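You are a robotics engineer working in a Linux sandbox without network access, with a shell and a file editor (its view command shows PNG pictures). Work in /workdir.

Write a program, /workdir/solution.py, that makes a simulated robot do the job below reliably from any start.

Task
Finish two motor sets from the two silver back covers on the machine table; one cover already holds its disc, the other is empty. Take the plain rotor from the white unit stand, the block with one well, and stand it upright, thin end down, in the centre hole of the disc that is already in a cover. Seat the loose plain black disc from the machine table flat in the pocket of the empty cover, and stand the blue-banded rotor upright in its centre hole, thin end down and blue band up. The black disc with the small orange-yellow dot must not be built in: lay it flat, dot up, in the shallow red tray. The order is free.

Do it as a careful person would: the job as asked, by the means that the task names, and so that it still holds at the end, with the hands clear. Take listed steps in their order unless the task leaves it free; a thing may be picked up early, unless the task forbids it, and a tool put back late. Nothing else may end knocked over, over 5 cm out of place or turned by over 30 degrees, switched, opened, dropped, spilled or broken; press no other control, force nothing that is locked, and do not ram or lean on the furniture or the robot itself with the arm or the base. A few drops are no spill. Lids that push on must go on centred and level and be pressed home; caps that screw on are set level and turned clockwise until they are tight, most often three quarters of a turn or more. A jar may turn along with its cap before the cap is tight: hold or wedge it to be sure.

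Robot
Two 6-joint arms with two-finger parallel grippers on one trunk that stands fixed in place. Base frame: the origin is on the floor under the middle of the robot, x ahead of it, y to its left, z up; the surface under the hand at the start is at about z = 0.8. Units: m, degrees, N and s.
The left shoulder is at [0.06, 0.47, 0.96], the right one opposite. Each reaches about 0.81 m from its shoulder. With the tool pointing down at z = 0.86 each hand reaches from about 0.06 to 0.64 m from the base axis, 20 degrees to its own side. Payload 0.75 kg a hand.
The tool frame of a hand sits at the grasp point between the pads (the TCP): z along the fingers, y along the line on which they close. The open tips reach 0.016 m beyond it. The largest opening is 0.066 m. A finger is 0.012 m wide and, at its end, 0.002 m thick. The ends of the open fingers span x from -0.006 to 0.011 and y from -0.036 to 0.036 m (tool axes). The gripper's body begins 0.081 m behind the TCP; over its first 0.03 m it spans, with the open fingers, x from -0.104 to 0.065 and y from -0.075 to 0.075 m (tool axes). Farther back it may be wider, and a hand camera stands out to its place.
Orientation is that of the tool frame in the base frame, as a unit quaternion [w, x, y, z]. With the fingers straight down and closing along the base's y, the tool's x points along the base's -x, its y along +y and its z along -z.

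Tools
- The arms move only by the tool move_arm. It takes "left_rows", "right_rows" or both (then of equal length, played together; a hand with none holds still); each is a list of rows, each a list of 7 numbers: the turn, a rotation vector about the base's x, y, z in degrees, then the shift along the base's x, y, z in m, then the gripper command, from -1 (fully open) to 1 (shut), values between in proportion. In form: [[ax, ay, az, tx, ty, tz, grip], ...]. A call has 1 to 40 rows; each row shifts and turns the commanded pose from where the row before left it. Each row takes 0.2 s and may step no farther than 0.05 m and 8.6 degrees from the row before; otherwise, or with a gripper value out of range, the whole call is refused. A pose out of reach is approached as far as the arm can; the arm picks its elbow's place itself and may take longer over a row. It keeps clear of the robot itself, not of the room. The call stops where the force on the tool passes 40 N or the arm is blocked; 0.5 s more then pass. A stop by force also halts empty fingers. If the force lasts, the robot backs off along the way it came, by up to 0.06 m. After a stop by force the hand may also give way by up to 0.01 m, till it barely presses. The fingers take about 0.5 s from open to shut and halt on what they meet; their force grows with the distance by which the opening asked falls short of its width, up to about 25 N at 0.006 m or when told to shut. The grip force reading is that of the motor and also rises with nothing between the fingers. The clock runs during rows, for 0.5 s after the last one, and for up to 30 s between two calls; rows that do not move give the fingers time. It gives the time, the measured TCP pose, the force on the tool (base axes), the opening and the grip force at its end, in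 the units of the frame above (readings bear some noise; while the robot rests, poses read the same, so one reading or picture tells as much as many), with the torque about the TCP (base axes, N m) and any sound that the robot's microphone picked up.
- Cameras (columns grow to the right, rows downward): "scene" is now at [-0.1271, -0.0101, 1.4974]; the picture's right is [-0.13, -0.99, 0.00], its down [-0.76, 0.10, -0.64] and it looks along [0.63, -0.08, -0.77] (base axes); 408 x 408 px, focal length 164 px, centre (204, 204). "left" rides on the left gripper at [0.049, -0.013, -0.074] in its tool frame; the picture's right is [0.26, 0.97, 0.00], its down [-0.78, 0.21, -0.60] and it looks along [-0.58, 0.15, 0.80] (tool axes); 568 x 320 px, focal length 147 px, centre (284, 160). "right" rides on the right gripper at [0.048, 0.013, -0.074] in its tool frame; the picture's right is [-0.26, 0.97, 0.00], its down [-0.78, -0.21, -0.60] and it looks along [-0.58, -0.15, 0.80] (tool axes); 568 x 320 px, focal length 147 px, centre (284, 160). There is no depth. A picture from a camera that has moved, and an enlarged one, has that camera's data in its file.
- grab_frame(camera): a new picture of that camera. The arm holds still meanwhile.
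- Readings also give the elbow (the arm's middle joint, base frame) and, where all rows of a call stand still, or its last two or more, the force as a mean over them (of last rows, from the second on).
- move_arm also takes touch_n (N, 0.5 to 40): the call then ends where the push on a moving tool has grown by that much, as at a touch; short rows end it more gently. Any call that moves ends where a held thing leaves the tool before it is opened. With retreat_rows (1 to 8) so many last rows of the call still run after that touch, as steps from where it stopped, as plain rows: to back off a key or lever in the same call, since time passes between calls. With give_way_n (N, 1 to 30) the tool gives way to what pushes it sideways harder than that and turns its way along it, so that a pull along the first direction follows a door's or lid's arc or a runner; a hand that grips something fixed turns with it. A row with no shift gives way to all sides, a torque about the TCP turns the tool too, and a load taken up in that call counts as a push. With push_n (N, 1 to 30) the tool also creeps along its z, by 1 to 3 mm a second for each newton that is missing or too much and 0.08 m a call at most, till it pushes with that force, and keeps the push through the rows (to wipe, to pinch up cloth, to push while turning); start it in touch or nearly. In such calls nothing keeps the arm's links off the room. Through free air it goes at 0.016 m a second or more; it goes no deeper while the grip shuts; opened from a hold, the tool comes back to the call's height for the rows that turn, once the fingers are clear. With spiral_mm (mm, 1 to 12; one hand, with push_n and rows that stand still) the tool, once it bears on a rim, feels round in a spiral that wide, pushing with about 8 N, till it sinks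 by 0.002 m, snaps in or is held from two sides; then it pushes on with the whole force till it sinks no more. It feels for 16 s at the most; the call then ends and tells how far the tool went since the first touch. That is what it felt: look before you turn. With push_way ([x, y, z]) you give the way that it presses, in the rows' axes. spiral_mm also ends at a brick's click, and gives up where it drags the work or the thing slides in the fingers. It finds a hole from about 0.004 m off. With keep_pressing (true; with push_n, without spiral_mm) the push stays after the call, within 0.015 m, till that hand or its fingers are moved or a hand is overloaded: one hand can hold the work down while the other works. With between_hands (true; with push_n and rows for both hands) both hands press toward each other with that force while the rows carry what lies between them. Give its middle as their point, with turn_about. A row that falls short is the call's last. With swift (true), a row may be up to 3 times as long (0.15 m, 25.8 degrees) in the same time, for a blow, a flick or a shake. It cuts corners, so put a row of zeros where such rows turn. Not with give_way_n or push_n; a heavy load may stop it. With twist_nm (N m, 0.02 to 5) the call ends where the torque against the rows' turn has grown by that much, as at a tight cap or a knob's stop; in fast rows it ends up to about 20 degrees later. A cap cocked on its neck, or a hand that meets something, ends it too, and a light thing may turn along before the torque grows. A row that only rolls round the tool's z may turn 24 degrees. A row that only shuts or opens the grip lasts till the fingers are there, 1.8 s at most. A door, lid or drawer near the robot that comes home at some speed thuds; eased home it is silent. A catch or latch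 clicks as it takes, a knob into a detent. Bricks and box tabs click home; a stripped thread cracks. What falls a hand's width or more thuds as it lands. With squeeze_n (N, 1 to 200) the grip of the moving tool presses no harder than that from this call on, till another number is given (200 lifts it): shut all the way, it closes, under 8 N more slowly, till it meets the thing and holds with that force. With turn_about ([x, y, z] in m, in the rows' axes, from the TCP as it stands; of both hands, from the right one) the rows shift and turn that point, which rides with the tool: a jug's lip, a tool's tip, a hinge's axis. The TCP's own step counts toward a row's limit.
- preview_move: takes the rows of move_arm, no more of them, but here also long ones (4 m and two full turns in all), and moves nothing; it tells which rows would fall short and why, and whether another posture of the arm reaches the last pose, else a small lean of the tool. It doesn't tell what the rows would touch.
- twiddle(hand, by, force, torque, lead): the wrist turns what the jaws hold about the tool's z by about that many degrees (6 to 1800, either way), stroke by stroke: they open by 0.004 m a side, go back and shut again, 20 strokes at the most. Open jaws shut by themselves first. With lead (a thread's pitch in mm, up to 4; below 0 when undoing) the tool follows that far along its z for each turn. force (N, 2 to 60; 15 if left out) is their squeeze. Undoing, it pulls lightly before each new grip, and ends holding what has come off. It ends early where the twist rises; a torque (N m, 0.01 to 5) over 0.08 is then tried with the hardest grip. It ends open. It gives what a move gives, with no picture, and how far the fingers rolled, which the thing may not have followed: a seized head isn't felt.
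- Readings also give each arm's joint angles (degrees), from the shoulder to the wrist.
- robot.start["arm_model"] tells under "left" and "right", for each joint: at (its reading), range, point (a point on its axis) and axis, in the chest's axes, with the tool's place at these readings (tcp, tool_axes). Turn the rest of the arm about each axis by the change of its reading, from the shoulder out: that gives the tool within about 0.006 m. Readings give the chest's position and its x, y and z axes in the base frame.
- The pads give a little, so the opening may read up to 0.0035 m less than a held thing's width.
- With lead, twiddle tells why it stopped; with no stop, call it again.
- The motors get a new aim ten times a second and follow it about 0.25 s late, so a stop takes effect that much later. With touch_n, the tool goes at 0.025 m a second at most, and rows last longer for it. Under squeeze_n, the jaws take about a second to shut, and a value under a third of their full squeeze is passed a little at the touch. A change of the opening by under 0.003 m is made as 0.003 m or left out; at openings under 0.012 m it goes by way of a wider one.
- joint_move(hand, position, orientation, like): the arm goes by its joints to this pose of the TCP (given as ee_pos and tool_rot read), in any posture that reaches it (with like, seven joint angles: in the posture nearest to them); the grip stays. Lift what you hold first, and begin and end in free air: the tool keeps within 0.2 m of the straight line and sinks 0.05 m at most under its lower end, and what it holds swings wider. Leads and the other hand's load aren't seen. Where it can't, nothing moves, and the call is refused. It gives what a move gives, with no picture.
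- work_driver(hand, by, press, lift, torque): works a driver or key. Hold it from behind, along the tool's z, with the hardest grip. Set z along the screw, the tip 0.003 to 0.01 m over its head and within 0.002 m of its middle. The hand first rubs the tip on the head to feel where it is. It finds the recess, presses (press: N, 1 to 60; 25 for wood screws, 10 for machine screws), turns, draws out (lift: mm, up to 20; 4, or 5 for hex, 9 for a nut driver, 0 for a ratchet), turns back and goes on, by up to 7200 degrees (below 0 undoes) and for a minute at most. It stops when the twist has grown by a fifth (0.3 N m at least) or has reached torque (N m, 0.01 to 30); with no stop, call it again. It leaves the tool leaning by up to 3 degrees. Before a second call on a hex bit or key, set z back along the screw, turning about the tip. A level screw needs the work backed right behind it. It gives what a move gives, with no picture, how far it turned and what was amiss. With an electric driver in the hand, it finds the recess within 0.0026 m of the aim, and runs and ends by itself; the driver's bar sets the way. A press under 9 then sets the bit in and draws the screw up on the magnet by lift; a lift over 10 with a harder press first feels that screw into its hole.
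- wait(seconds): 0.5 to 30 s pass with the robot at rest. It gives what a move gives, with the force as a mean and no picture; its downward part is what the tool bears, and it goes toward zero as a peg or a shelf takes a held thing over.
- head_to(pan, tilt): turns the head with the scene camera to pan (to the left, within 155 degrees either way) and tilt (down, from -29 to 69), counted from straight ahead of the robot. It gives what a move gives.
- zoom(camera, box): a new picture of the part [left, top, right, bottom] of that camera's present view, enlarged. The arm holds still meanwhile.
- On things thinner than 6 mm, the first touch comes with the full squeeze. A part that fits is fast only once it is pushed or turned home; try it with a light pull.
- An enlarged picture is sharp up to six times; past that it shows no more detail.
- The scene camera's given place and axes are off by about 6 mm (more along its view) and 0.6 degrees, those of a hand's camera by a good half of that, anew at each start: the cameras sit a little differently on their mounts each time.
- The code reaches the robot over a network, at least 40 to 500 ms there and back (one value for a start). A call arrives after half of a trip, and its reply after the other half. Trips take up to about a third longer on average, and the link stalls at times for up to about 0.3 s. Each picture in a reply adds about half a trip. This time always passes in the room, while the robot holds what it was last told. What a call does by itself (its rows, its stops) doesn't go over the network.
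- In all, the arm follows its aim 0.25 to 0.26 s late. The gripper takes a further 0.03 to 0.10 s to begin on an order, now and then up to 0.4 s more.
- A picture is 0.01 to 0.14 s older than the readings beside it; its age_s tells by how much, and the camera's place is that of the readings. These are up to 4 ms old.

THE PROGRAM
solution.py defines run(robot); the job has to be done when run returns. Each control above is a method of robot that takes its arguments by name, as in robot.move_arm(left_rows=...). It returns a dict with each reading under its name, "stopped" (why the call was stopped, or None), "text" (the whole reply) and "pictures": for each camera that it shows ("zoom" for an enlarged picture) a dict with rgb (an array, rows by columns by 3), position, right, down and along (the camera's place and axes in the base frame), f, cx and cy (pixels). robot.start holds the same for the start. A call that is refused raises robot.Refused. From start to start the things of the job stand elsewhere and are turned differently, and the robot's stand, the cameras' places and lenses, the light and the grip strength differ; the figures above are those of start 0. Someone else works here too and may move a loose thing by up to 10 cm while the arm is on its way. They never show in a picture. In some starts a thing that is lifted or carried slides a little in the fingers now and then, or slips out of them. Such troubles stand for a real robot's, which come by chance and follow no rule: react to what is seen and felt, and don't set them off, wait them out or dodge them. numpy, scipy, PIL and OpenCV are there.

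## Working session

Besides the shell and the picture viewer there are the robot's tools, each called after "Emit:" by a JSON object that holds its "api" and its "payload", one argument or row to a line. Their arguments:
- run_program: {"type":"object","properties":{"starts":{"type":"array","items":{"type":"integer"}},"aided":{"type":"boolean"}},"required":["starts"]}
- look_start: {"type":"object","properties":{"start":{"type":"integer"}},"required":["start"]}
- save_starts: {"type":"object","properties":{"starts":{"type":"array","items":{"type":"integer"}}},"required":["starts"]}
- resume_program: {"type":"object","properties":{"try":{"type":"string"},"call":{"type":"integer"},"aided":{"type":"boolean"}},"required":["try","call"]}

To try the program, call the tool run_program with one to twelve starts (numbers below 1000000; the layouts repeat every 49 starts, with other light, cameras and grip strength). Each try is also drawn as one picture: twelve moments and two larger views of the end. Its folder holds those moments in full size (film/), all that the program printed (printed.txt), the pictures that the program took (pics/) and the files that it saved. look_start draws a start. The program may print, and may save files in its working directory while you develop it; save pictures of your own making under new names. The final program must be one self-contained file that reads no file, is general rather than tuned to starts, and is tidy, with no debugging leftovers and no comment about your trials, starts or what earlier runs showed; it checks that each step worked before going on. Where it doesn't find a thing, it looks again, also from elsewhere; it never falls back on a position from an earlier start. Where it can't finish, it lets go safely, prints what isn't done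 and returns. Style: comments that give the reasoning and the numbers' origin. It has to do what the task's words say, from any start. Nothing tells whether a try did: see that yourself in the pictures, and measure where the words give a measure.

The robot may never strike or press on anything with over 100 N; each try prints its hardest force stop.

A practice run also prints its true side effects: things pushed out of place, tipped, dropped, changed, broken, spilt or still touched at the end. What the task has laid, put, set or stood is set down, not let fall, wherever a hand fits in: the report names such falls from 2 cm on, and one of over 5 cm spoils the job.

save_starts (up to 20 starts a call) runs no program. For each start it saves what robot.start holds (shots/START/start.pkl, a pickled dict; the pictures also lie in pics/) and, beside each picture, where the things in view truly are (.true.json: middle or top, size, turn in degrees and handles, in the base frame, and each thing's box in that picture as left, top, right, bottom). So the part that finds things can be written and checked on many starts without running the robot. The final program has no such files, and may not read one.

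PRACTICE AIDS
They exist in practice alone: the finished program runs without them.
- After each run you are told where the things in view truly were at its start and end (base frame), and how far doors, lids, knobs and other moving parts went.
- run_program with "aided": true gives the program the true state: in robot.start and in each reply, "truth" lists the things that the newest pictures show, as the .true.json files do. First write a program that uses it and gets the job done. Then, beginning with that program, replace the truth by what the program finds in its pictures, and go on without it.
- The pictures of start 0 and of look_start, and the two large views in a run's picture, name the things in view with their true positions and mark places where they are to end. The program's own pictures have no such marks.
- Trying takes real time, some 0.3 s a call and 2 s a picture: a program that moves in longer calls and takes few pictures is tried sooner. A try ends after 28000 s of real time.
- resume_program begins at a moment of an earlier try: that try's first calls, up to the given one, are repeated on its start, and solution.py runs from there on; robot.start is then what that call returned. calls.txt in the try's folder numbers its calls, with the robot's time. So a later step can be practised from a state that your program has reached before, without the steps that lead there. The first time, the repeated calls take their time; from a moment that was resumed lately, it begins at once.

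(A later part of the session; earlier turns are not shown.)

Emit:
{"api": "run_program", "payload": {
  "starts": [177,178,179,180,181,182,183,184,185,186],
  "aided": true
}}

```text
start 177: the program ran to its end; ended at 313 s after 178 calls; force stops 0; side effects: none; picture: runs/056_start177/film.png
truly, at the start (base frame, m): rotor middle [0.477, 0.065, 0.912], turned -90.0 degrees; inertia disc bore top [0.415, 0.23, 0.798], turned -102.0 degrees; inertia disc middle [0.335, -0.147, 0.804], turned 109.0 degrees; back cover pocket top [0.453, -0.146, 0.813], turned 76.0 degrees; blue banded rotor middle [0.455, -0.252, 0.82], turned -90.0 degrees; inertia disc bore top [0.335, -0.147, 0.785], turned -68.0 degrees; test disc middle [0.441, -0.047, 0.806], turned 12.0 degrees; red reject tray top [0.689, -0.28, 0.803], turned -161.0 degrees; bench scale middle [0.41, -0.45, 0.809], turned -90.0 degrees; back cover middle [0.453, -0.146, 0.812], turned 78.0 degrees; bench scale tare button middle [0.324, -0.505, 0.819], slid to -0.0 (shut 0.0, open 0.002); arbor press ram middle [0.66, -0.45, 1.123], slid to 0.0 (shut 0.0, open 0.039); arbor press lever middle [0.666, -0.495, 1.228], turned to -0.0 degrees (shut 0.0, open 90.0); top drawer middle [0.436, 0.626, 0.637], slid to 0.0 (shut 0.0, open 0.34); red reject tray middle [0.689, -0.28, 0.815], turned -161.0 degrees; gauge measure button middle [0.345, -0.668, 0.842], slid to -0.0 (shut 0.0, open 0.004)
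truly, at the end (base frame, m): rotor middle [0.416, 0.23, 0.88], turned -107.0 degrees; inertia disc bore top [0.415, 0.229, 0.798], turned -102.0 degrees; inertia disc middle [0.455, -0.145, 0.817], turned 107.0 degrees; back cover pocket top [0.455, -0.146, 0.813], turned 76.0 degrees; blue banded rotor middle [0.455, -0.145, 0.88], turned 84.0 degrees; inertia disc bore top [0.455, -0.145, 0.798], turned -70.0 degrees; test disc middle [0.666, -0.287, 0.81], turned -30.0 degrees; red reject tray top [0.689, -0.28, 0.803], turned -161.0 degrees; bench scale tare button middle [0.324, -0.505, 0.819], slid to -0.0 (shut 0.0, open 0.002); bench scale middle [0.41, -0.45, 0.809], turned -90.0 degrees; gauge measure button middle [0.345, -0.668, 0.842], slid to -0.0 (shut 0.0, open 0.004); inertia disc middle [0.415, 0.229, 0.817], turned -90.0 degrees; back cover middle [0.415, 0.23, 0.812], turned -90.0 degrees; gauge probe middle [0.4, -0.744, 0.955], slid to -0.0 (shut 0.0, open 0.06); arbor press ram middle [0.66, -0.45, 1.123], slid to 0.0 (shut 0.0, open 0.039); press power switch middle [0.576, 0.25, 0.844], turned to 90.0 degrees (shut 0.0, open 90.0)
truly, parts that move: bench scale tare button slides from 0 (shut) to 2 (open) mm: -0 at the start, -0 to -0 on the way, -0 at the end; arbor press ram slides from 0 (shut) to 39 (open) mm: 0 at the start, 0 to 0 on the way, 0 at the end; arbor press lever turns from 0 (shut) to 90 (open) degrees: -0 at the start, -0 to -0 on the way, -0 at the end; top drawer slides from 0 (shut) to 340 (open) mm: 0 at the start, 0 to 0 on the way, 0 at the end; gauge measure button slides from 0 (shut) to 4 (open) mm: -0 at the start, -0 to -0 on the way, -0 at the end; gauge probe slides from 0 (shut) to 60 (open) mm: -0 at the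 start, -0 to -0 on the way, -0 at the end; press power switch turns from 0 (shut) to 90 (open) degrees: 90 at the start, 90 to 90 on the way, 90 at the end; index button slides from 0 (shut) to 4 (open) mm: -0 at the start, -0 to -0 on the way, -0 at the end
the right camera does not show the plain disc where it should be

start 178: the program ran to its end; ended at 250 s after 164 calls; force stops 0; side effects: none; picture: runs/056_start178/film.png
truly, at the start (base frame, m): rotor middle [0.477, 0.065, 0.912], turned -90.0 degrees; inertia disc bore top [0.415, 0.23, 0.798], turned -102.0 degrees; inertia disc middle [0.33, -0.213, 0.804], turned 174.0 degrees; back cover pocket top [0.476, -0.158, 0.813], turned -90.0 degrees; blue banded rotor middle [0.455, -0.253, 0.82], turned -90.0 degrees; inertia disc bore top [0.33, -0.213, 0.785], turned -3.0 degrees; test disc middle [0.34, 0.119, 0.806], turned -151.0 degrees; red reject tray top [0.679, -0.245, 0.803], turned -117.0 degrees; back cover middle [0.476, -0.158, 0.812], turned -88.0 degrees; bench scale middle [0.41, -0.45, 0.809], turned -90.0 degrees; white unit stand middle [0.477, 0.065, 0.834], turned -90.0 degrees; bench scale tare button middle [0.324, -0.505, 0.819], slid to -0.0 (shut 0.0, open 0.002); green rack middle [0.595, 0.01, 0.811], turned -90.0 degrees; red reject tray middle [0.679, -0.245, 0.815], turned -117.0 degrees; arbor press ram middle [0.66, -0.45, 1.123], slid to 0.0 (shut 0.0, open 0.039); top drawer middle [0.436, 0.626, 0.637], slid to 0.0 (shut 0.0, open 0.34)
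truly, at the end (base frame, m): rotor middle [0.416, 0.23, 0.88], turned -105.0 degrees; inertia disc bore top [0.416, 0.231, 0.798], turned -102.0 degrees; inertia disc middle [0.477, -0.157, 0.817], turned -158.0 degrees; back cover pocket top [0.476, -0.158, 0.813], turned -90.0 degrees; blue banded rotor middle [0.477, -0.157, 0.88], turned 83.0 degrees; inertia disc bore top [0.477, -0.157, 0.798], turned 25.0 degrees; test disc middle [0.675, -0.245, 0.81], turned 166.0 degrees; red reject tray top [0.679, -0.245, 0.803], turned -117.0 degrees; bench scale tare button middle [0.324, -0.505, 0.819], slid to -0.0 (shut 0.0, open 0.002); bench scale middle [0.41, -0.45, 0.809], turned -90.0 degrees; gauge measure button middle [0.345, -0.668, 0.842], slid to -0.0 (shut 0.0, open 0.004); inertia disc middle [0.416, 0.231, 0.817], turned -90.0 degrees; gauge probe middle [0.4, -0.744, 0.955], slid to -0.0 (shut 0.0, open 0.06); back cover middle [0.415, 0.23, 0.812], turned -90.0 degrees; arbor press ram middle [0.66, -0.45, 1.123], slid to 0.0 (shut 0.0, open 0.039); arbor press lever middle [0.666, -0.495, 1.228], turned to -0.0 degrees (shut 0.0, open 90.0)
truly, parts that move: bench scale tare button slides from 0 (shut) to 2 (open) mm: -0 at the start, -0 to -0 on the way, -0 at the end; arbor press ram slides from 0 (shut) to 39 (open) mm: 0 at the start, 0 to 0 on the way, 0 at the end; top drawer slides from 0 (shut) to 340 (open) mm: 0 at the start, 0 to 0 on the way, 0 at the end; gauge measure button slides from 0 (shut) to 4 (open) mm: -0 at the start, -0 to -0 on the way, -0 at the end; gauge probe slides from 0 (shut) to 60 (open) mm: -0 at the start, -0 to -0 on the way, -0 at the end; arbor press lever turns from 0 (shut) to 90 (open) degrees: -0 at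 the start, -0 to -0 on the way, -0 at the end; index button slides from 0 (shut) to 4 (open) mm: -0 at the start, -0 to -0 on the way, -0 at the end; back button slides from 0 (shut) to 4 (open) mm: -0 at the start, -0 to -0 on the way, -0 at the end

start 179: the program ran to its end; ended at 286 s after 160 calls; force stops 0; side effects: none; picture: runs/056_start179/film.png
truly, at the start (base frame, m): rotor middle [0.477, 0.065, 0.912], turned -90.0 degrees; inertia disc bore top [0.415, 0.23, 0.798], turned -102.0 degrees; inertia disc middle [0.326, -0.228, 0.804], turned -167.0 degrees; back cover pocket top [0.437, -0.078, 0.813], turned 81.0 degrees; blue banded rotor middle [0.455, -0.253, 0.82], turned -90.0 degrees; inertia disc bore top [0.326, -0.228, 0.785], turned 16.0 degrees; test disc middle [0.306, 0.088, 0.806], turned 53.0 degrees; red reject tray top [0.637, -0.264, 0.803], turned -174.0 degrees; back cover middle [0.437, -0.078, 0.812], turned 83.0 degrees; index button middle [0.572, 0.45, 0.839], slid to -0.0 (shut 0.0, open 0.004); top drawer middle [0.436, 0.626, 0.637], slid to 0.0 (shut 0.0, open 0.34); white unit stand middle [0.477, 0.065, 0.834], turned -90.0 degrees; bench scale middle [0.41, -0.45, 0.809], turned -90.0 degrees; bench scale tare button middle [0.324, -0.505, 0.819], slid to -0.0 (shut 0.0, open 0.002); green rack middle [0.595, 0.01, 0.811], turned -90.0 degrees; red reject tray middle [0.637, -0.264, 0.815], turned -174.0 degrees
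truly, at the end (base frame, m): rotor middle [0.414, 0.23, 0.88], turned 178.0 degrees; inertia disc bore top [0.414, 0.23, 0.798], turned -102.0 degrees; inertia disc middle [0.437, -0.078, 0.817], turned -155.0 degrees; back cover pocket top [0.437, -0.078, 0.813], turned 81.0 degrees; blue banded rotor middle [0.438, -0.078, 0.88], turned 71.0 degrees; inertia disc bore top [0.437, -0.078, 0.798], turned 28.0 degrees; test disc middle [0.637, -0.264, 0.81], turned -2.0 degrees; red reject tray top [0.637, -0.264, 0.803], turned -174.0 degrees; bench scale tare button middle [0.324, -0.505, 0.819], slid to -0.0 (shut 0.0, open 0.002); bench scale middle [0.41, -0.45, 0.809], turned -90.0 degrees; gauge measure button middle [0.345, -0.668, 0.842], slid to -0.0 (shut 0.0, open 0.004); inertia disc middle [0.414, 0.23, 0.817], turned -90.0 degrees; back cover middle [0.414, 0.23, 0.812], turned -90.0 degrees; gauge probe middle [0.4, -0.744, 0.955], slid to -0.0 (shut 0.0, open 0.06); arbor press ram middle [0.66, -0.45, 1.123], slid to 0.0 (shut 0.0, open 0.039); arbor press lever middle [0.666, -0.495, 1.228], turned to -0.0 degrees (shut 0.0, open 90.0)
truly, parts that move: index button slides from 0 (shut) to 4 (open) mm: -0 at the start, -0 to -0 on the way, -0 at the end; top drawer slides from 0 (shut) to 340 (open) mm: 0 at the start, 0 to 0 on the way, 0 at the end; bench scale tare button slides from 0 (shut) to 2 (open) mm: -0 at the start, -0 to -0 on the way, -0 at the end; gauge measure button slides from 0 (shut) to 4 (open) mm: -0 at the start, -0 to -0 on the way, -0 at the end; gauge probe slides from 0 (shut) to 60 (open) mm: -0 at the start, -0 to -0 on the way, -0 at the end; arbor press ram slides from 0 (shut) to 39 (open) mm: 0 at the start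, 0 to 0 on the way, 0 at the end; arbor press lever turns from 0 (shut) to 90 (open) degrees: -0 at the start, -0 to -0 on the way, -0 at the end; back button slides from 0 (shut) to 4 (open) mm: -0 at the start, -0 to -0 on the way, -0 at the end

start 180: the program ran to its end; ended at 248 s after 149 calls; force stops 0; side effects: none; picture: runs/056_start180/film.png
truly, at the start (base frame, m): rotor middle [0.477, 0.065, 0.912], turned -90.0 degrees; inertia disc bore top [0.415, 0.23, 0.798], turned -102.0 degrees; inertia disc middle [0.372, -0.125, 0.804], turned 173.0 degrees; back cover pocket top [0.481, -0.069, 0.813], turned -93.0 degrees; blue banded rotor middle [0.455, -0.253, 0.82], turned -90.0 degrees; inertia disc bore top [0.372, -0.125, 0.785], turned -4.0 degrees; test disc middle [0.343, -0.03, 0.806], turned -41.0 degrees; red reject tray top [0.665, -0.219, 0.803], turned -115.0 degrees; top drawer middle [0.436, 0.626, 0.637], slid to 0.0 (shut 0.0, open 0.34); back cover middle [0.481, -0.069, 0.812], turned -91.0 degrees; bench scale middle [0.41, -0.45, 0.809], turned -90.0 degrees; white unit stand middle [0.477, 0.065, 0.834], turned -90.0 degrees; bench scale tare button middle [0.324, -0.505, 0.819], slid to -0.0 (shut 0.0, open 0.002); arbor press ram middle [0.66, -0.45, 1.123], slid to 0.0 (shut 0.0, open 0.039)
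truly, at the end (base frame, m): rotor middle [0.413, 0.23, 0.88], turned -91.0 degrees; inertia disc bore top [0.413, 0.23, 0.798], turned -102.0 degrees; inertia disc middle [0.481, -0.071, 0.817], turned 173.0 degrees; back cover pocket top [0.481, -0.071, 0.813], turned -92.0 degrees; blue banded rotor middle [0.481, -0.07, 0.88], turned 69.0 degrees; inertia disc bore top [0.481, -0.071, 0.798], turned -4.0 degrees; test disc middle [0.665, -0.217, 0.81], turned -125.0 degrees; red reject tray top [0.665, -0.219, 0.803], turned -115.0 degrees; bench scale tare button middle [0.324, -0.505, 0.819], slid to -0.0 (shut 0.0, open 0.002); bench scale middle [0.41, -0.45, 0.809], turned -90.0 degrees; gauge measure button middle [0.345, -0.668, 0.842], slid to -0.0 (shut 0.0, open 0.004); inertia disc middle [0.413, 0.23, 0.817], turned -90.0 degrees; gauge probe middle [0.4, -0.744, 0.955], slid to -0.0 (shut 0.0, open 0.06); back cover middle [0.414, 0.23, 0.812], turned -90.0 degrees; arbor press ram middle [0.66, -0.45, 1.123], slid to 0.0 (shut 0.0, open 0.039); arbor press lever middle [0.666, -0.495, 1.228], turned to -0.0 degrees (shut 0.0, open 90.0)
truly, parts that move: top drawer slides from 0 (shut) to 340 (open) mm: 0 at the start, 0 to 0 on the way, 0 at the end; bench scale tare button slides from 0 (shut) to 2 (open) mm: -0 at the start, -0 to -0 on the way, -0 at the end; arbor press ram slides from 0 (shut) to 39 (open) mm: 0 at the start, 0 to 0 on the way, 0 at the end; gauge measure button slides from 0 (shut) to 4 (open) mm: -0 at the start, -0 to -0 on the way, -0 at the end; gauge probe slides from 0 (shut) to 60 (open) mm: -0 at the start, -0 to -0 on the way, -0 at the end; arbor press lever turns from 0 (shut) to 90 (open) degrees: -0 at the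 start, -0 to -0 on the way, -0 at the end; gauge air valve turns from 0 (shut) to 90 (open) degrees: 0 at the start, 0 to 0 on the way, 0 at the end; index button slides from 0 (shut) to 4 (open) mm: -0 at the start, -0 to -0 on the way, -0 at the end

start 181: the program ran to its end; ended at 268 s after 184 calls; force stops 0; side effects: none; picture: runs/056_start181/film.png
truly, at the start (base frame, m): rotor middle [0.477, 0.115, 0.912], turned -90.0 degrees; inertia disc bore top [0.415, 0.28, 0.798], turned -102.0 degrees; inertia disc middle [0.298, -0.075, 0.804], turned 8.0 degrees; back cover pocket top [0.442, -0.028, 0.813], turned 153.0 degrees; blue banded rotor middle [0.455, -0.202, 0.82], turned -90.0 degrees; inertia disc bore top [0.298, -0.075, 0.785], turned -169.0 degrees; test disc middle [0.336, 0.149, 0.806], turned -34.0 degrees; red reject tray top [0.66, -0.22, 0.803], turned -6.0 degrees; bench scale middle [0.41, -0.4, 0.809], turned -90.0 degrees; back cover middle [0.442, -0.028, 0.812], turned 155.0 degrees; bench scale tare button middle [0.324, -0.455, 0.819], slid to -0.0 (shut 0.0, open 0.002); red reject tray middle [0.66, -0.22, 0.815], turned -6.0 degrees; arbor press ram middle [0.66, -0.4, 1.123], slid to 0.0 (shut 0.0, open 0.039); white unit stand middle [0.477, 0.115, 0.834], turned -90.0 degrees; green rack middle [0.595, 0.06, 0.811], turned -90.0 degrees; top drawer middle [0.436, 0.676, 0.637], slid to 0.0 (shut 0.0, open 0.34)
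truly, at the end (base frame, m): rotor middle [0.416, 0.28, 0.88], turned -108.0 degrees; inertia disc bore top [0.416, 0.28, 0.798], turned -103.0 degrees; inertia disc middle [0.442, -0.029, 0.817], turned 14.0 degrees; back cover pocket top [0.443, -0.029, 0.813], turned 153.0 degrees; blue banded rotor middle [0.443, -0.028, 0.88], turned 84.0 degrees; inertia disc bore top [0.442, -0.029, 0.798], turned -163.0 degrees; test disc middle [0.682, -0.201, 0.81], turned -69.0 degrees; red reject tray top [0.66, -0.22, 0.803], turned -6.0 degrees; bench scale tare button middle [0.324, -0.455, 0.819], slid to -0.0 (shut 0.0, open 0.002); bench scale middle [0.41, -0.4, 0.809], turned -90.0 degrees; gauge measure button middle [0.345, -0.618, 0.842], slid to -0.0 (shut 0.0, open 0.004); gauge probe middle [0.4, -0.694, 0.955], slid to -0.0 (shut 0.0, open 0.06); inertia disc middle [0.416, 0.28, 0.817], turned -91.0 degrees; back cover middle [0.415, 0.28, 0.812], turned -90.0 degrees; arbor press ram middle [0.66, -0.4, 1.123], slid to 0.0 (shut 0.0, open 0.039); arbor press lever middle [0.666, -0.445, 1.228], turned to -0.0 degrees (shut 0.0, open 90.0)
truly, parts that move: bench scale tare button slides from 0 (shut) to 2 (open) mm: -0 at the start, -0 to -0 on the way, -0 at the end; arbor press ram slides from 0 (shut) to 39 (open) mm: 0 at the start, 0 to 0 on the way, 0 at the end; top drawer slides from 0 (shut) to 340 (open) mm: 0 at the start, 0 to 0 on the way, 0 at the end; gauge measure button slides from 0 (shut) to 4 (open) mm: -0 at the start, -0 to -0 on the way, -0 at the end; gauge probe slides from 0 (shut) to 60 (open) mm: -0 at the start, -0 to -0 on the way, -0 at the end; arbor press lever turns from 0 (shut) to 90 (open) degrees: -0 at the start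, -0 to -0 on the way, -0 at the end; gauge air valve turns from 0 (shut) to 90 (open) degrees: 0 at the start, 0 to 0 on the way, 0 at the end; back button slides from 0 (shut) to 4 (open) mm: -0 at the start, -0 to -0 on the way, -0 at the end
the right camera does not show the plain disc where it should be

start 182: the program ran to its end; ended at 242 s after 155 calls; force stops 0; side effects: none; picture: runs/056_start182/film.png
truly, at the start (base frame, m): rotor middle [0.527, 0.065, 0.912], turned -90.0 degrees; inertia disc bore top [0.465, 0.23, 0.798], turned -102.0 degrees; inertia disc middle [0.36, -0.203, 0.804], turned -26.0 degrees; back cover pocket top [0.509, -0.152, 0.813], turned -30.0 degrees; blue banded rotor middle [0.505, -0.253, 0.82], turned -90.0 degrees; inertia disc bore top [0.36, -0.203, 0.785], turned 157.0 degrees; test disc middle [0.381, 0.045, 0.806], turned 53.0 degrees; red reject tray top [0.7, -0.251, 0.803], turned -64.0 degrees; back cover middle [0.509, -0.152, 0.812], turned -28.0 degrees; bench scale middle [0.46, -0.45, 0.809], turned -90.0 degrees; bench scale tare button middle [0.374, -0.505, 0.819], slid to -0.0 (shut 0.0, open 0.002); white unit stand middle [0.527, 0.065, 0.834], turned -90.0 degrees; red reject tray middle [0.7, -0.251, 0.815], turned -64.0 degrees; top drawer middle [0.486, 0.626, 0.637], slid to 0.0 (shut 0.0, open 0.34); arbor press ram middle [0.71, -0.45, 1.123], slid to 0.0 (shut 0.0, open 0.039)
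truly, at the end (base frame, m): rotor middle [0.465, 0.231, 0.88], turned -109.0 degrees; inertia disc bore top [0.464, 0.23, 0.798], turned -102.0 degrees; inertia disc middle [0.509, -0.152, 0.817], turned -42.0 degrees; back cover pocket top [0.509, -0.152, 0.813], turned -30.0 degrees; blue banded rotor middle [0.509, -0.151, 0.88], turned 68.0 degrees; inertia disc bore top [0.509, -0.152, 0.798], turned 141.0 degrees; test disc middle [0.678, -0.262, 0.81], turned 6.0 degrees; red reject tray top [0.7, -0.251, 0.803], turned -64.0 degrees; bench scale tare button middle [0.374, -0.505, 0.819], slid to -0.0 (shut 0.0, open 0.002); bench scale middle [0.46, -0.45, 0.809], turned -90.0 degrees; gauge measure button middle [0.395, -0.668, 0.842], slid to -0.0 (shut 0.0, open 0.004); inertia disc middle [0.464, 0.23, 0.817], turned -90.0 degrees; gauge probe middle [0.45, -0.744, 0.955], slid to -0.0 (shut 0.0, open 0.06); back cover middle [0.464, 0.23, 0.812], turned -90.0 degrees; arbor press ram middle [0.71, -0.45, 1.123], slid to 0.0 (shut 0.0, open 0.039); press power switch middle [0.626, 0.25, 0.844], turned to 90.0 degrees (shut 0.0, open 90.0)
truly, parts that move: bench scale tare button slides from 0 (shut) to 2 (open) mm: -0 at the start, -0 to -0 on the way, -0 at the end; top drawer slides from 0 (shut) to 340 (open) mm: 0 at the start, 0 to 0 on the way, 0 at the end; arbor press ram slides from 0 (shut) to 39 (open) mm: 0 at the start, 0 to 0 on the way, 0 at the end; gauge measure button slides from 0 (shut) to 4 (open) mm: -0 at the start, -0 to -0 on the way, -0 at the end; gauge probe slides from 0 (shut) to 60 (open) mm: -0 at the start, -0 to -0 on the way, -0 at the end; arbor press lever turns from 0 (shut) to 90 (open) degrees: -0 at the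 start, -0 to -0 on the way, -0 at the end; press power switch turns from 0 (shut) to 90 (open) degrees: 90 at the start, 90 to 90 on the way, 90 at the end; index button slides from 0 (shut) to 4 (open) mm: -0 at the start, -0 to -0 on the way, -0 at the end

start 183: the program ran to its end; ended at 529 s after 260 calls; force stops 0; side effects: none; picture: runs/056_start183/film.png
truly, at the start (base frame, m): rotor middle [0.477, 0.015, 0.912], turned -90.0 degrees; inertia disc bore top [0.415, 0.18, 0.798], turned -102.0 degrees; inertia disc middle [0.303, -0.297, 0.804], turned -127.0 degrees; back cover pocket top [0.431, -0.178, 0.813], turned 138.0 degrees; blue banded rotor middle [0.455, -0.302, 0.82], turned -90.0 degrees; inertia disc bore top [0.303, -0.297, 0.785], turned 56.0 degrees; test disc middle [0.297, 0.025, 0.806], turned 21.0 degrees; red reject tray top [0.69, -0.286, 0.803], turned 29.0 degrees; arbor press ram middle [0.66, -0.5, 1.123], slid to 0.0 (shut 0.0, open 0.039); bench scale middle [0.41, -0.5, 0.809], turned -90.0 degrees; back cover middle [0.431, -0.178, 0.812], turned 140.0 degrees; bench scale tare button middle [0.324, -0.555, 0.819], slid to -0.0 (shut 0.0, open 0.002); top drawer middle [0.436, 0.576, 0.637], slid to 0.0 (shut 0.0, open 0.34); arbor press lever middle [0.666, -0.545, 1.228], turned to -0.0 degrees (shut 0.0, open 90.0); red reject tray middle [0.69, -0.286, 0.815], turned 29.0 degrees
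truly, at the end (base frame, m): rotor middle [0.417, 0.179, 0.88], turned -174.0 degrees; inertia disc bore top [0.417, 0.179, 0.798], turned -102.0 degrees; inertia disc middle [0.431, -0.178, 0.817], turned -116.0 degrees; back cover pocket top [0.431, -0.178, 0.813], turned 138.0 degrees; blue banded rotor middle [0.431, -0.177, 0.88], turned 55.0 degrees; inertia disc bore top [0.431, -0.178, 0.798], turned 67.0 degrees; test disc middle [0.744, -0.251, 0.809], turned -88.0 degrees; red reject tray top [0.729, -0.304, 0.803], turned 40.0 degrees; bench scale tare button middle [0.324, -0.555, 0.819], slid to -0.0 (shut 0.0, open 0.002); bench scale middle [0.41, -0.5, 0.809], turned -90.0 degrees; gauge measure button middle [0.345, -0.718, 0.842], slid to -0.0 (shut 0.0, open 0.004); arbor press ram middle [0.66, -0.5, 1.123], slid to 0.0 (shut 0.0, open 0.039); inertia disc middle [0.417, 0.179, 0.817], turned -90.0 degrees; back cover middle [0.416, 0.179, 0.812], turned -90.0 degrees; back cover middle [0.431, -0.178, 0.812], turned 140.0 degrees; gauge probe middle [0.4, -0.794, 0.955], slid to -0.0 (shut 0.0, open 0.06)
truly, parts that move: arbor press ram slides from 0 (shut) to 39 (open) mm: 0 at the start, 0 to 0 on the way, 0 at the end; bench scale tare button slides from 0 (shut) to 2 (open) mm: -0 at the start, -0 to -0 on the way, -0 at the end; top drawer slides from 0 (shut) to 340 (open) mm: 0 at the start, 0 to 0 on the way, 0 at the end; arbor press lever turns from 0 (shut) to 90 (open) degrees: -0 at the start, -0 to -0 on the way, -0 at the end; gauge measure button slides from 0 (shut) to 4 (open) mm: -0 at the start, -0 to -0 on the way, -0 at the end; gauge probe slides from 0 (shut) to 60 (open) mm: -0 at the start, -0 to -0 on the way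, -0 at the end; index button slides from 0 (shut) to 4 (open) mm: -0 at the start, -0 to -0 on the way, -0 at the end; back button slides from 0 (shut) to 4 (open) mm: -0 at the start, -0 to -0 on the way, -0 at the end
the right arm stopped: stopped in row 25 (right hand): the held thing left the tool; the commanded pose is now the measured one
the dotted disc is not in the fingers, which read 0 mm
no hand can bring the dotted disc to its place
no hand can bring the dotted disc to its place
the right arm stopped: stopped in row 14 (right hand): the held thing left the tool; the commanded pose is now the measured one
the blue-banded rotor is not in the fingers, which read 0 mm
no hand can bring the dotted disc to its place
no hand can bring the dotted disc to its place
no hand can bring the dotted disc to its place
the right camera does not show the dotted disc where it should be
the right camera does not show the dotted disc where it should be
Not done: the dotted disc is not seen in place in the tray.

start 184: the program ran to its end; ended at 288 s after 150 calls; force stops 0; side effects: none; picture: runs/056_start184/film.png
truly, at the start (base frame, m): rotor middle [0.477, 0.065, 0.912], turned -90.0 degrees; inertia disc bore top [0.415, 0.23, 0.798], turned -102.0 degrees; inertia disc middle [0.303, -0.165, 0.804], turned -52.0 degrees; back cover pocket top [0.444, -0.065, 0.813], turned 60.0 degrees; blue banded rotor middle [0.455, -0.253, 0.82], turned -90.0 degrees; inertia disc bore top [0.303, -0.165, 0.785], turned 131.0 degrees; test disc middle [0.303, 0.049, 0.806], turned -127.0 degrees; red reject tray top [0.665, -0.206, 0.803], turned -11.0 degrees; back cover middle [0.444, -0.065, 0.812], turned 62.0 degrees; bench scale middle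 [0.41, -0.45, 0.809], turned -90.0 degrees; red reject tray middle [0.665, -0.206, 0.815], turned -11.0 degrees; white unit stand middle [0.477, 0.065, 0.834], turned -90.0 degrees; bench scale tare button middle [0.324, -0.505, 0.819], slid to -0.0 (shut 0.0, open 0.002); arbor press ram middle [0.66, -0.45, 1.123], slid to 0.0 (shut 0.0, open 0.039); top drawer middle [0.436, 0.626, 0.637], slid to 0.0 (shut 0.0, open 0.34); green rack middle [0.595, 0.01, 0.811], turned -90.0 degrees
truly, at the end (base frame, m): rotor middle [0.416, 0.229, 0.88], turned 177.0 degrees; inertia disc bore top [0.415, 0.229, 0.798], turned -103.0 degrees; inertia disc middle [0.444, -0.065, 0.817], turned -51.0 degrees; back cover pocket top [0.444, -0.065, 0.813], turned 60.0 degrees; blue banded rotor middle [0.444, -0.064, 0.88], turned 70.0 degrees; inertia disc bore top [0.444, -0.065, 0.798], turned 132.0 degrees; test disc middle [0.642, -0.203, 0.81], turned 171.0 degrees; red reject tray top [0.665, -0.206, 0.803], turned -11.0 degrees; bench scale tare button middle [0.324, -0.505, 0.819], slid to -0.0 (shut 0.0, open 0.002); bench scale middle [0.41, -0.45, 0.809], turned -90.0 degrees; gauge measure button middle [0.345, -0.668, 0.842], slid to -0.0 (shut 0.0, open 0.004); inertia disc middle [0.415, 0.229, 0.817], turned -91.0 degrees; gauge probe middle [0.4, -0.744, 0.955], slid to -0.0 (shut 0.0, open 0.06); back cover middle [0.415, 0.23, 0.812], turned -90.0 degrees; arbor press ram middle [0.66, -0.45, 1.123], slid to 0.0 (shut 0.0, open 0.039); press power switch middle [0.576, 0.25, 0.844], turned to 90.0 degrees (shut 0.0, open 90.0)
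truly, parts that move: bench scale tare button slides from 0 (shut) to 2 (open) mm: -0 at the start, -0 to -0 on the way, -0 at the end; arbor press ram slides from 0 (shut) to 39 (open) mm: 0 at the start, 0 to 0 on the way, 0 at the end; top drawer slides from 0 (shut) to 340 (open) mm: 0 at the start, 0 to 0 on the way, 0 at the end; gauge measure button slides from 0 (shut) to 4 (open) mm: -0 at the start, -0 to -0 on the way, -0 at the end; gauge probe slides from 0 (shut) to 60 (open) mm: -0 at the start, -0 to -0 on the way, -0 at the end; arbor press lever turns from 0 (shut) to 90 (open) degrees: -0 at the start, -0 to -0 on the way, -0 at the end; gauge air valve turns from 0 (shut) to 90 (open) degrees: 0 at the start, 0 to 0 on the way, 0 at the end; press power switch turns from 0 (shut) to 90 (open) degrees: 90 at the start, 90 to 90 on the way, 90 at the end

start 185: the program ran to its end; ended at 279 s after 165 calls; force stops 0; side effects: none; picture: runs/056_start185/film.png
truly, at the start (base frame, m): rotor middle [0.477, 0.065, 0.912], turned -90.0 degrees; inertia disc bore top [0.415, 0.23, 0.798], turned -102.0 degrees; inertia disc middle [0.342, -0.17, 0.804], turned -3.0 degrees; back cover pocket top [0.465, -0.066, 0.813], turned 171.0 degrees; blue banded rotor middle [0.455, -0.253, 0.82], turned -90.0 degrees; inertia disc bore top [0.342, -0.17, 0.785], turned 180.0 degrees; test disc middle [0.303, -0.013, 0.806], turned 156.0 degrees; red reject tray top [0.748, -0.252, 0.803], turned 74.0 degrees; back cover middle [0.465, -0.066, 0.812], turned 173.0 degrees; bench scale middle [0.41, -0.45, 0.809], turned -90.0 degrees; bench scale tare button middle [0.324, -0.505, 0.819], slid to -0.0 (shut 0.0, open 0.002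); arbor press ram middle [0.66, -0.45, 1.123], slid to 0.0 (shut 0.0, open 0.039); white unit stand middle [0.477, 0.065, 0.834], turned -90.0 degrees; top drawer middle [0.436, 0.626, 0.637], slid to 0.0 (shut 0.0, open 0.34); green rack middle [0.595, 0.01, 0.811], turned -90.0 degrees; arbor press lever middle [0.666, -0.495, 1.228], turned to -0.0 degrees (shut 0.0, open 90.0)
truly, at the end (base frame, m): rotor middle [0.415, 0.229, 0.88], turned -104.0 degrees; inertia disc bore top [0.415, 0.23, 0.798], turned -102.0 degrees; inertia disc middle [0.466, -0.065, 0.817], turned -3.0 degrees; back cover pocket top [0.466, -0.066, 0.813], turned 171.0 degrees; blue banded rotor middle [0.466, -0.065, 0.88], turned 84.0 degrees; inertia disc bore top [0.466, -0.065, 0.798], turned 180.0 degrees; test disc middle [0.718, -0.268, 0.81], turned -157.0 degrees; red reject tray top [0.748, -0.252, 0.803], turned 75.0 degrees; bench scale tare button middle [0.324, -0.505, 0.819], slid to -0.0 (shut 0.0, open 0.002); bench scale middle [0.41, -0.45, 0.809], turned -90.0 degrees; gauge measure button middle [0.345, -0.668, 0.842], slid to -0.0 (shut 0.0, open 0.004); inertia disc middle [0.415, 0.23, 0.817], turned -90.0 degrees; back cover middle [0.415, 0.23, 0.812], turned -90.0 degrees; gauge probe middle [0.4, -0.744, 0.955], slid to -0.0 (shut 0.0, open 0.06); arbor press ram middle [0.66, -0.45, 1.123], slid to 0.0 (shut 0.0, open 0.039); press power switch middle [0.576, 0.25, 0.844], turned to 90.0 degrees (shut 0.0, open 90.0)
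truly, parts that move: bench scale tare button slides from 0 (shut) to 2 (open) mm: -0 at the start, -0 to -0 on the way, -0 at the end; arbor press ram slides from 0 (shut) to 39 (open) mm: 0 at the start, 0 to 0 on the way, 0 at the end; top drawer slides from 0 (shut) to 340 (open) mm: 0 at the start, 0 to 0 on the way, 0 at the end; arbor press lever turns from 0 (shut) to 90 (open) degrees: -0 at the start, -0 to -0 on the way, -0 at the end; gauge measure button slides from 0 (shut) to 4 (open) mm: -0 at the start, -0 to -0 on the way, -0 at the end; gauge probe slides from 0 (shut) to 60 (open) mm: -0 at the start, -0 to -0 on the way, -0 at the end; gauge air valve turns from 0 (shut) to 90 (open) degrees: 0 at the start, 0 to 0 on the way, 0 at the end; counter reset button slides from 0 (shut) to 4 (open) mm: -0 at the start, -0 to -0 on the way, -0 at the end

start 186: the program ran to its end; ended at 314 s after 171 calls; force stops 0; side effects: none; picture: runs/056_start186/film.png
truly, at the start (base frame, m): rotor middle [0.477, 0.065, 0.912], turned -90.0 degrees; inertia disc bore top [0.415, 0.23, 0.798], turned -102.0 degrees; inertia disc middle [0.299, -0.198, 0.804], turned 6.0 degrees; back cover pocket top [0.444, -0.059, 0.813], turned -36.0 degrees; blue banded rotor middle [0.455, -0.252, 0.82], turned -90.0 degrees; inertia disc bore top [0.299, -0.198, 0.785], turned -171.0 degrees; test disc middle [0.339, -0.018, 0.806], turned -81.0 degrees; red reject tray top [0.699, -0.242, 0.803], turned 153.0 degrees; arbor press ram middle [0.66, -0.45, 1.123], slid to 0.0 (shut 0.0, open 0.039); bench scale middle [0.41, -0.45, 0.809], turned -90.0 degrees; bench scale tare button middle [0.324, -0.505, 0.819], slid to -0.0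 (shut 0.0, open 0.002); arbor press lever middle [0.666, -0.495, 1.228], turned to -0.0 degrees (shut 0.0, open 90.0); top drawer middle [0.436, 0.626, 0.637], slid to 0.0 (shut 0.0, open 0.34); back cover middle [0.444, -0.059, 0.812], turned -34.0 degrees; gauge measure button middle [0.345, -0.668, 0.842], slid to -0.0 (shut 0.0, open 0.004); red reject tray middle [0.699, -0.242, 0.815], turned 153.0 degrees
truly, at the end (base frame, m): rotor middle [0.415, 0.229, 0.88], turned -174.0 degrees; inertia disc bore top [0.415, 0.229, 0.798], turned -102.0 degrees; inertia disc middle [0.443, -0.057, 0.817], turned 5.0 degrees; back cover pocket top [0.444, -0.058, 0.813], turned -36.0 degrees; blue banded rotor middle [0.444, -0.057, 0.88], turned 69.0 degrees; inertia disc bore top [0.443, -0.057, 0.798], turned -172.0 degrees; test disc middle [0.698, -0.245, 0.81], turned -60.0 degrees; red reject tray top [0.699, -0.242, 0.803], turned 153.0 degrees; bench scale tare button middle [0.324, -0.505, 0.819], slid to -0.0 (shut 0.0, open 0.002); bench scale middle [0.41, -0.45, 0.809], turned -90.0 degrees; gauge measure button middle [0.345, -0.668, 0.842], slid to -0.0 (shut 0.0, open 0.004); inertia disc middle [0.415, 0.229, 0.817], turned -90.0 degrees; gauge probe middle [0.4, -0.744, 0.955], slid to -0.0 (shut 0.0, open 0.06); back cover middle [0.415, 0.23, 0.812], turned -90.0 degrees; arbor press ram middle [0.66, -0.45, 1.123], slid to 0.0 (shut 0.0, open 0.039); arbor press lever middle [0.666, -0.495, 1.228], turned to -0.0 degrees (shut 0.0, open 90.0)
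truly, parts that move: arbor press ram slides from 0 (shut) to 39 (open) mm: 0 at the start, 0 to 0 on the way, 0 at the end; bench scale tare button slides from 0 (shut) to 2 (open) mm: -0 at the start, -0 to -0 on the way, -0 at the end; arbor press lever turns from 0 (shut) to 90 (open) degrees: -0 at the start, -0 to -0 on the way, -0 at the end; top drawer slides from 0 (shut) to 340 (open) mm: 0 at the start, 0 to 0 on the way, 0 at the end; gauge measure button slides from 0 (shut) to 4 (open) mm: -0 at the start, -0 to -0 on the way, -0 at the end; gauge probe slides from 0 (shut) to 60 (open) mm: -0 at the start, -0 to -0 on the way, -0 at the end; gauge air valve turns from 0 (shut) to 90 (open) degrees: 0 at the start, 0 to 0 on the way, 0 at the end; press power switch turns from 0 (shut) to 90 (open) degrees: 90 at the start, 90 to 90 on the way, 90 at the end
```

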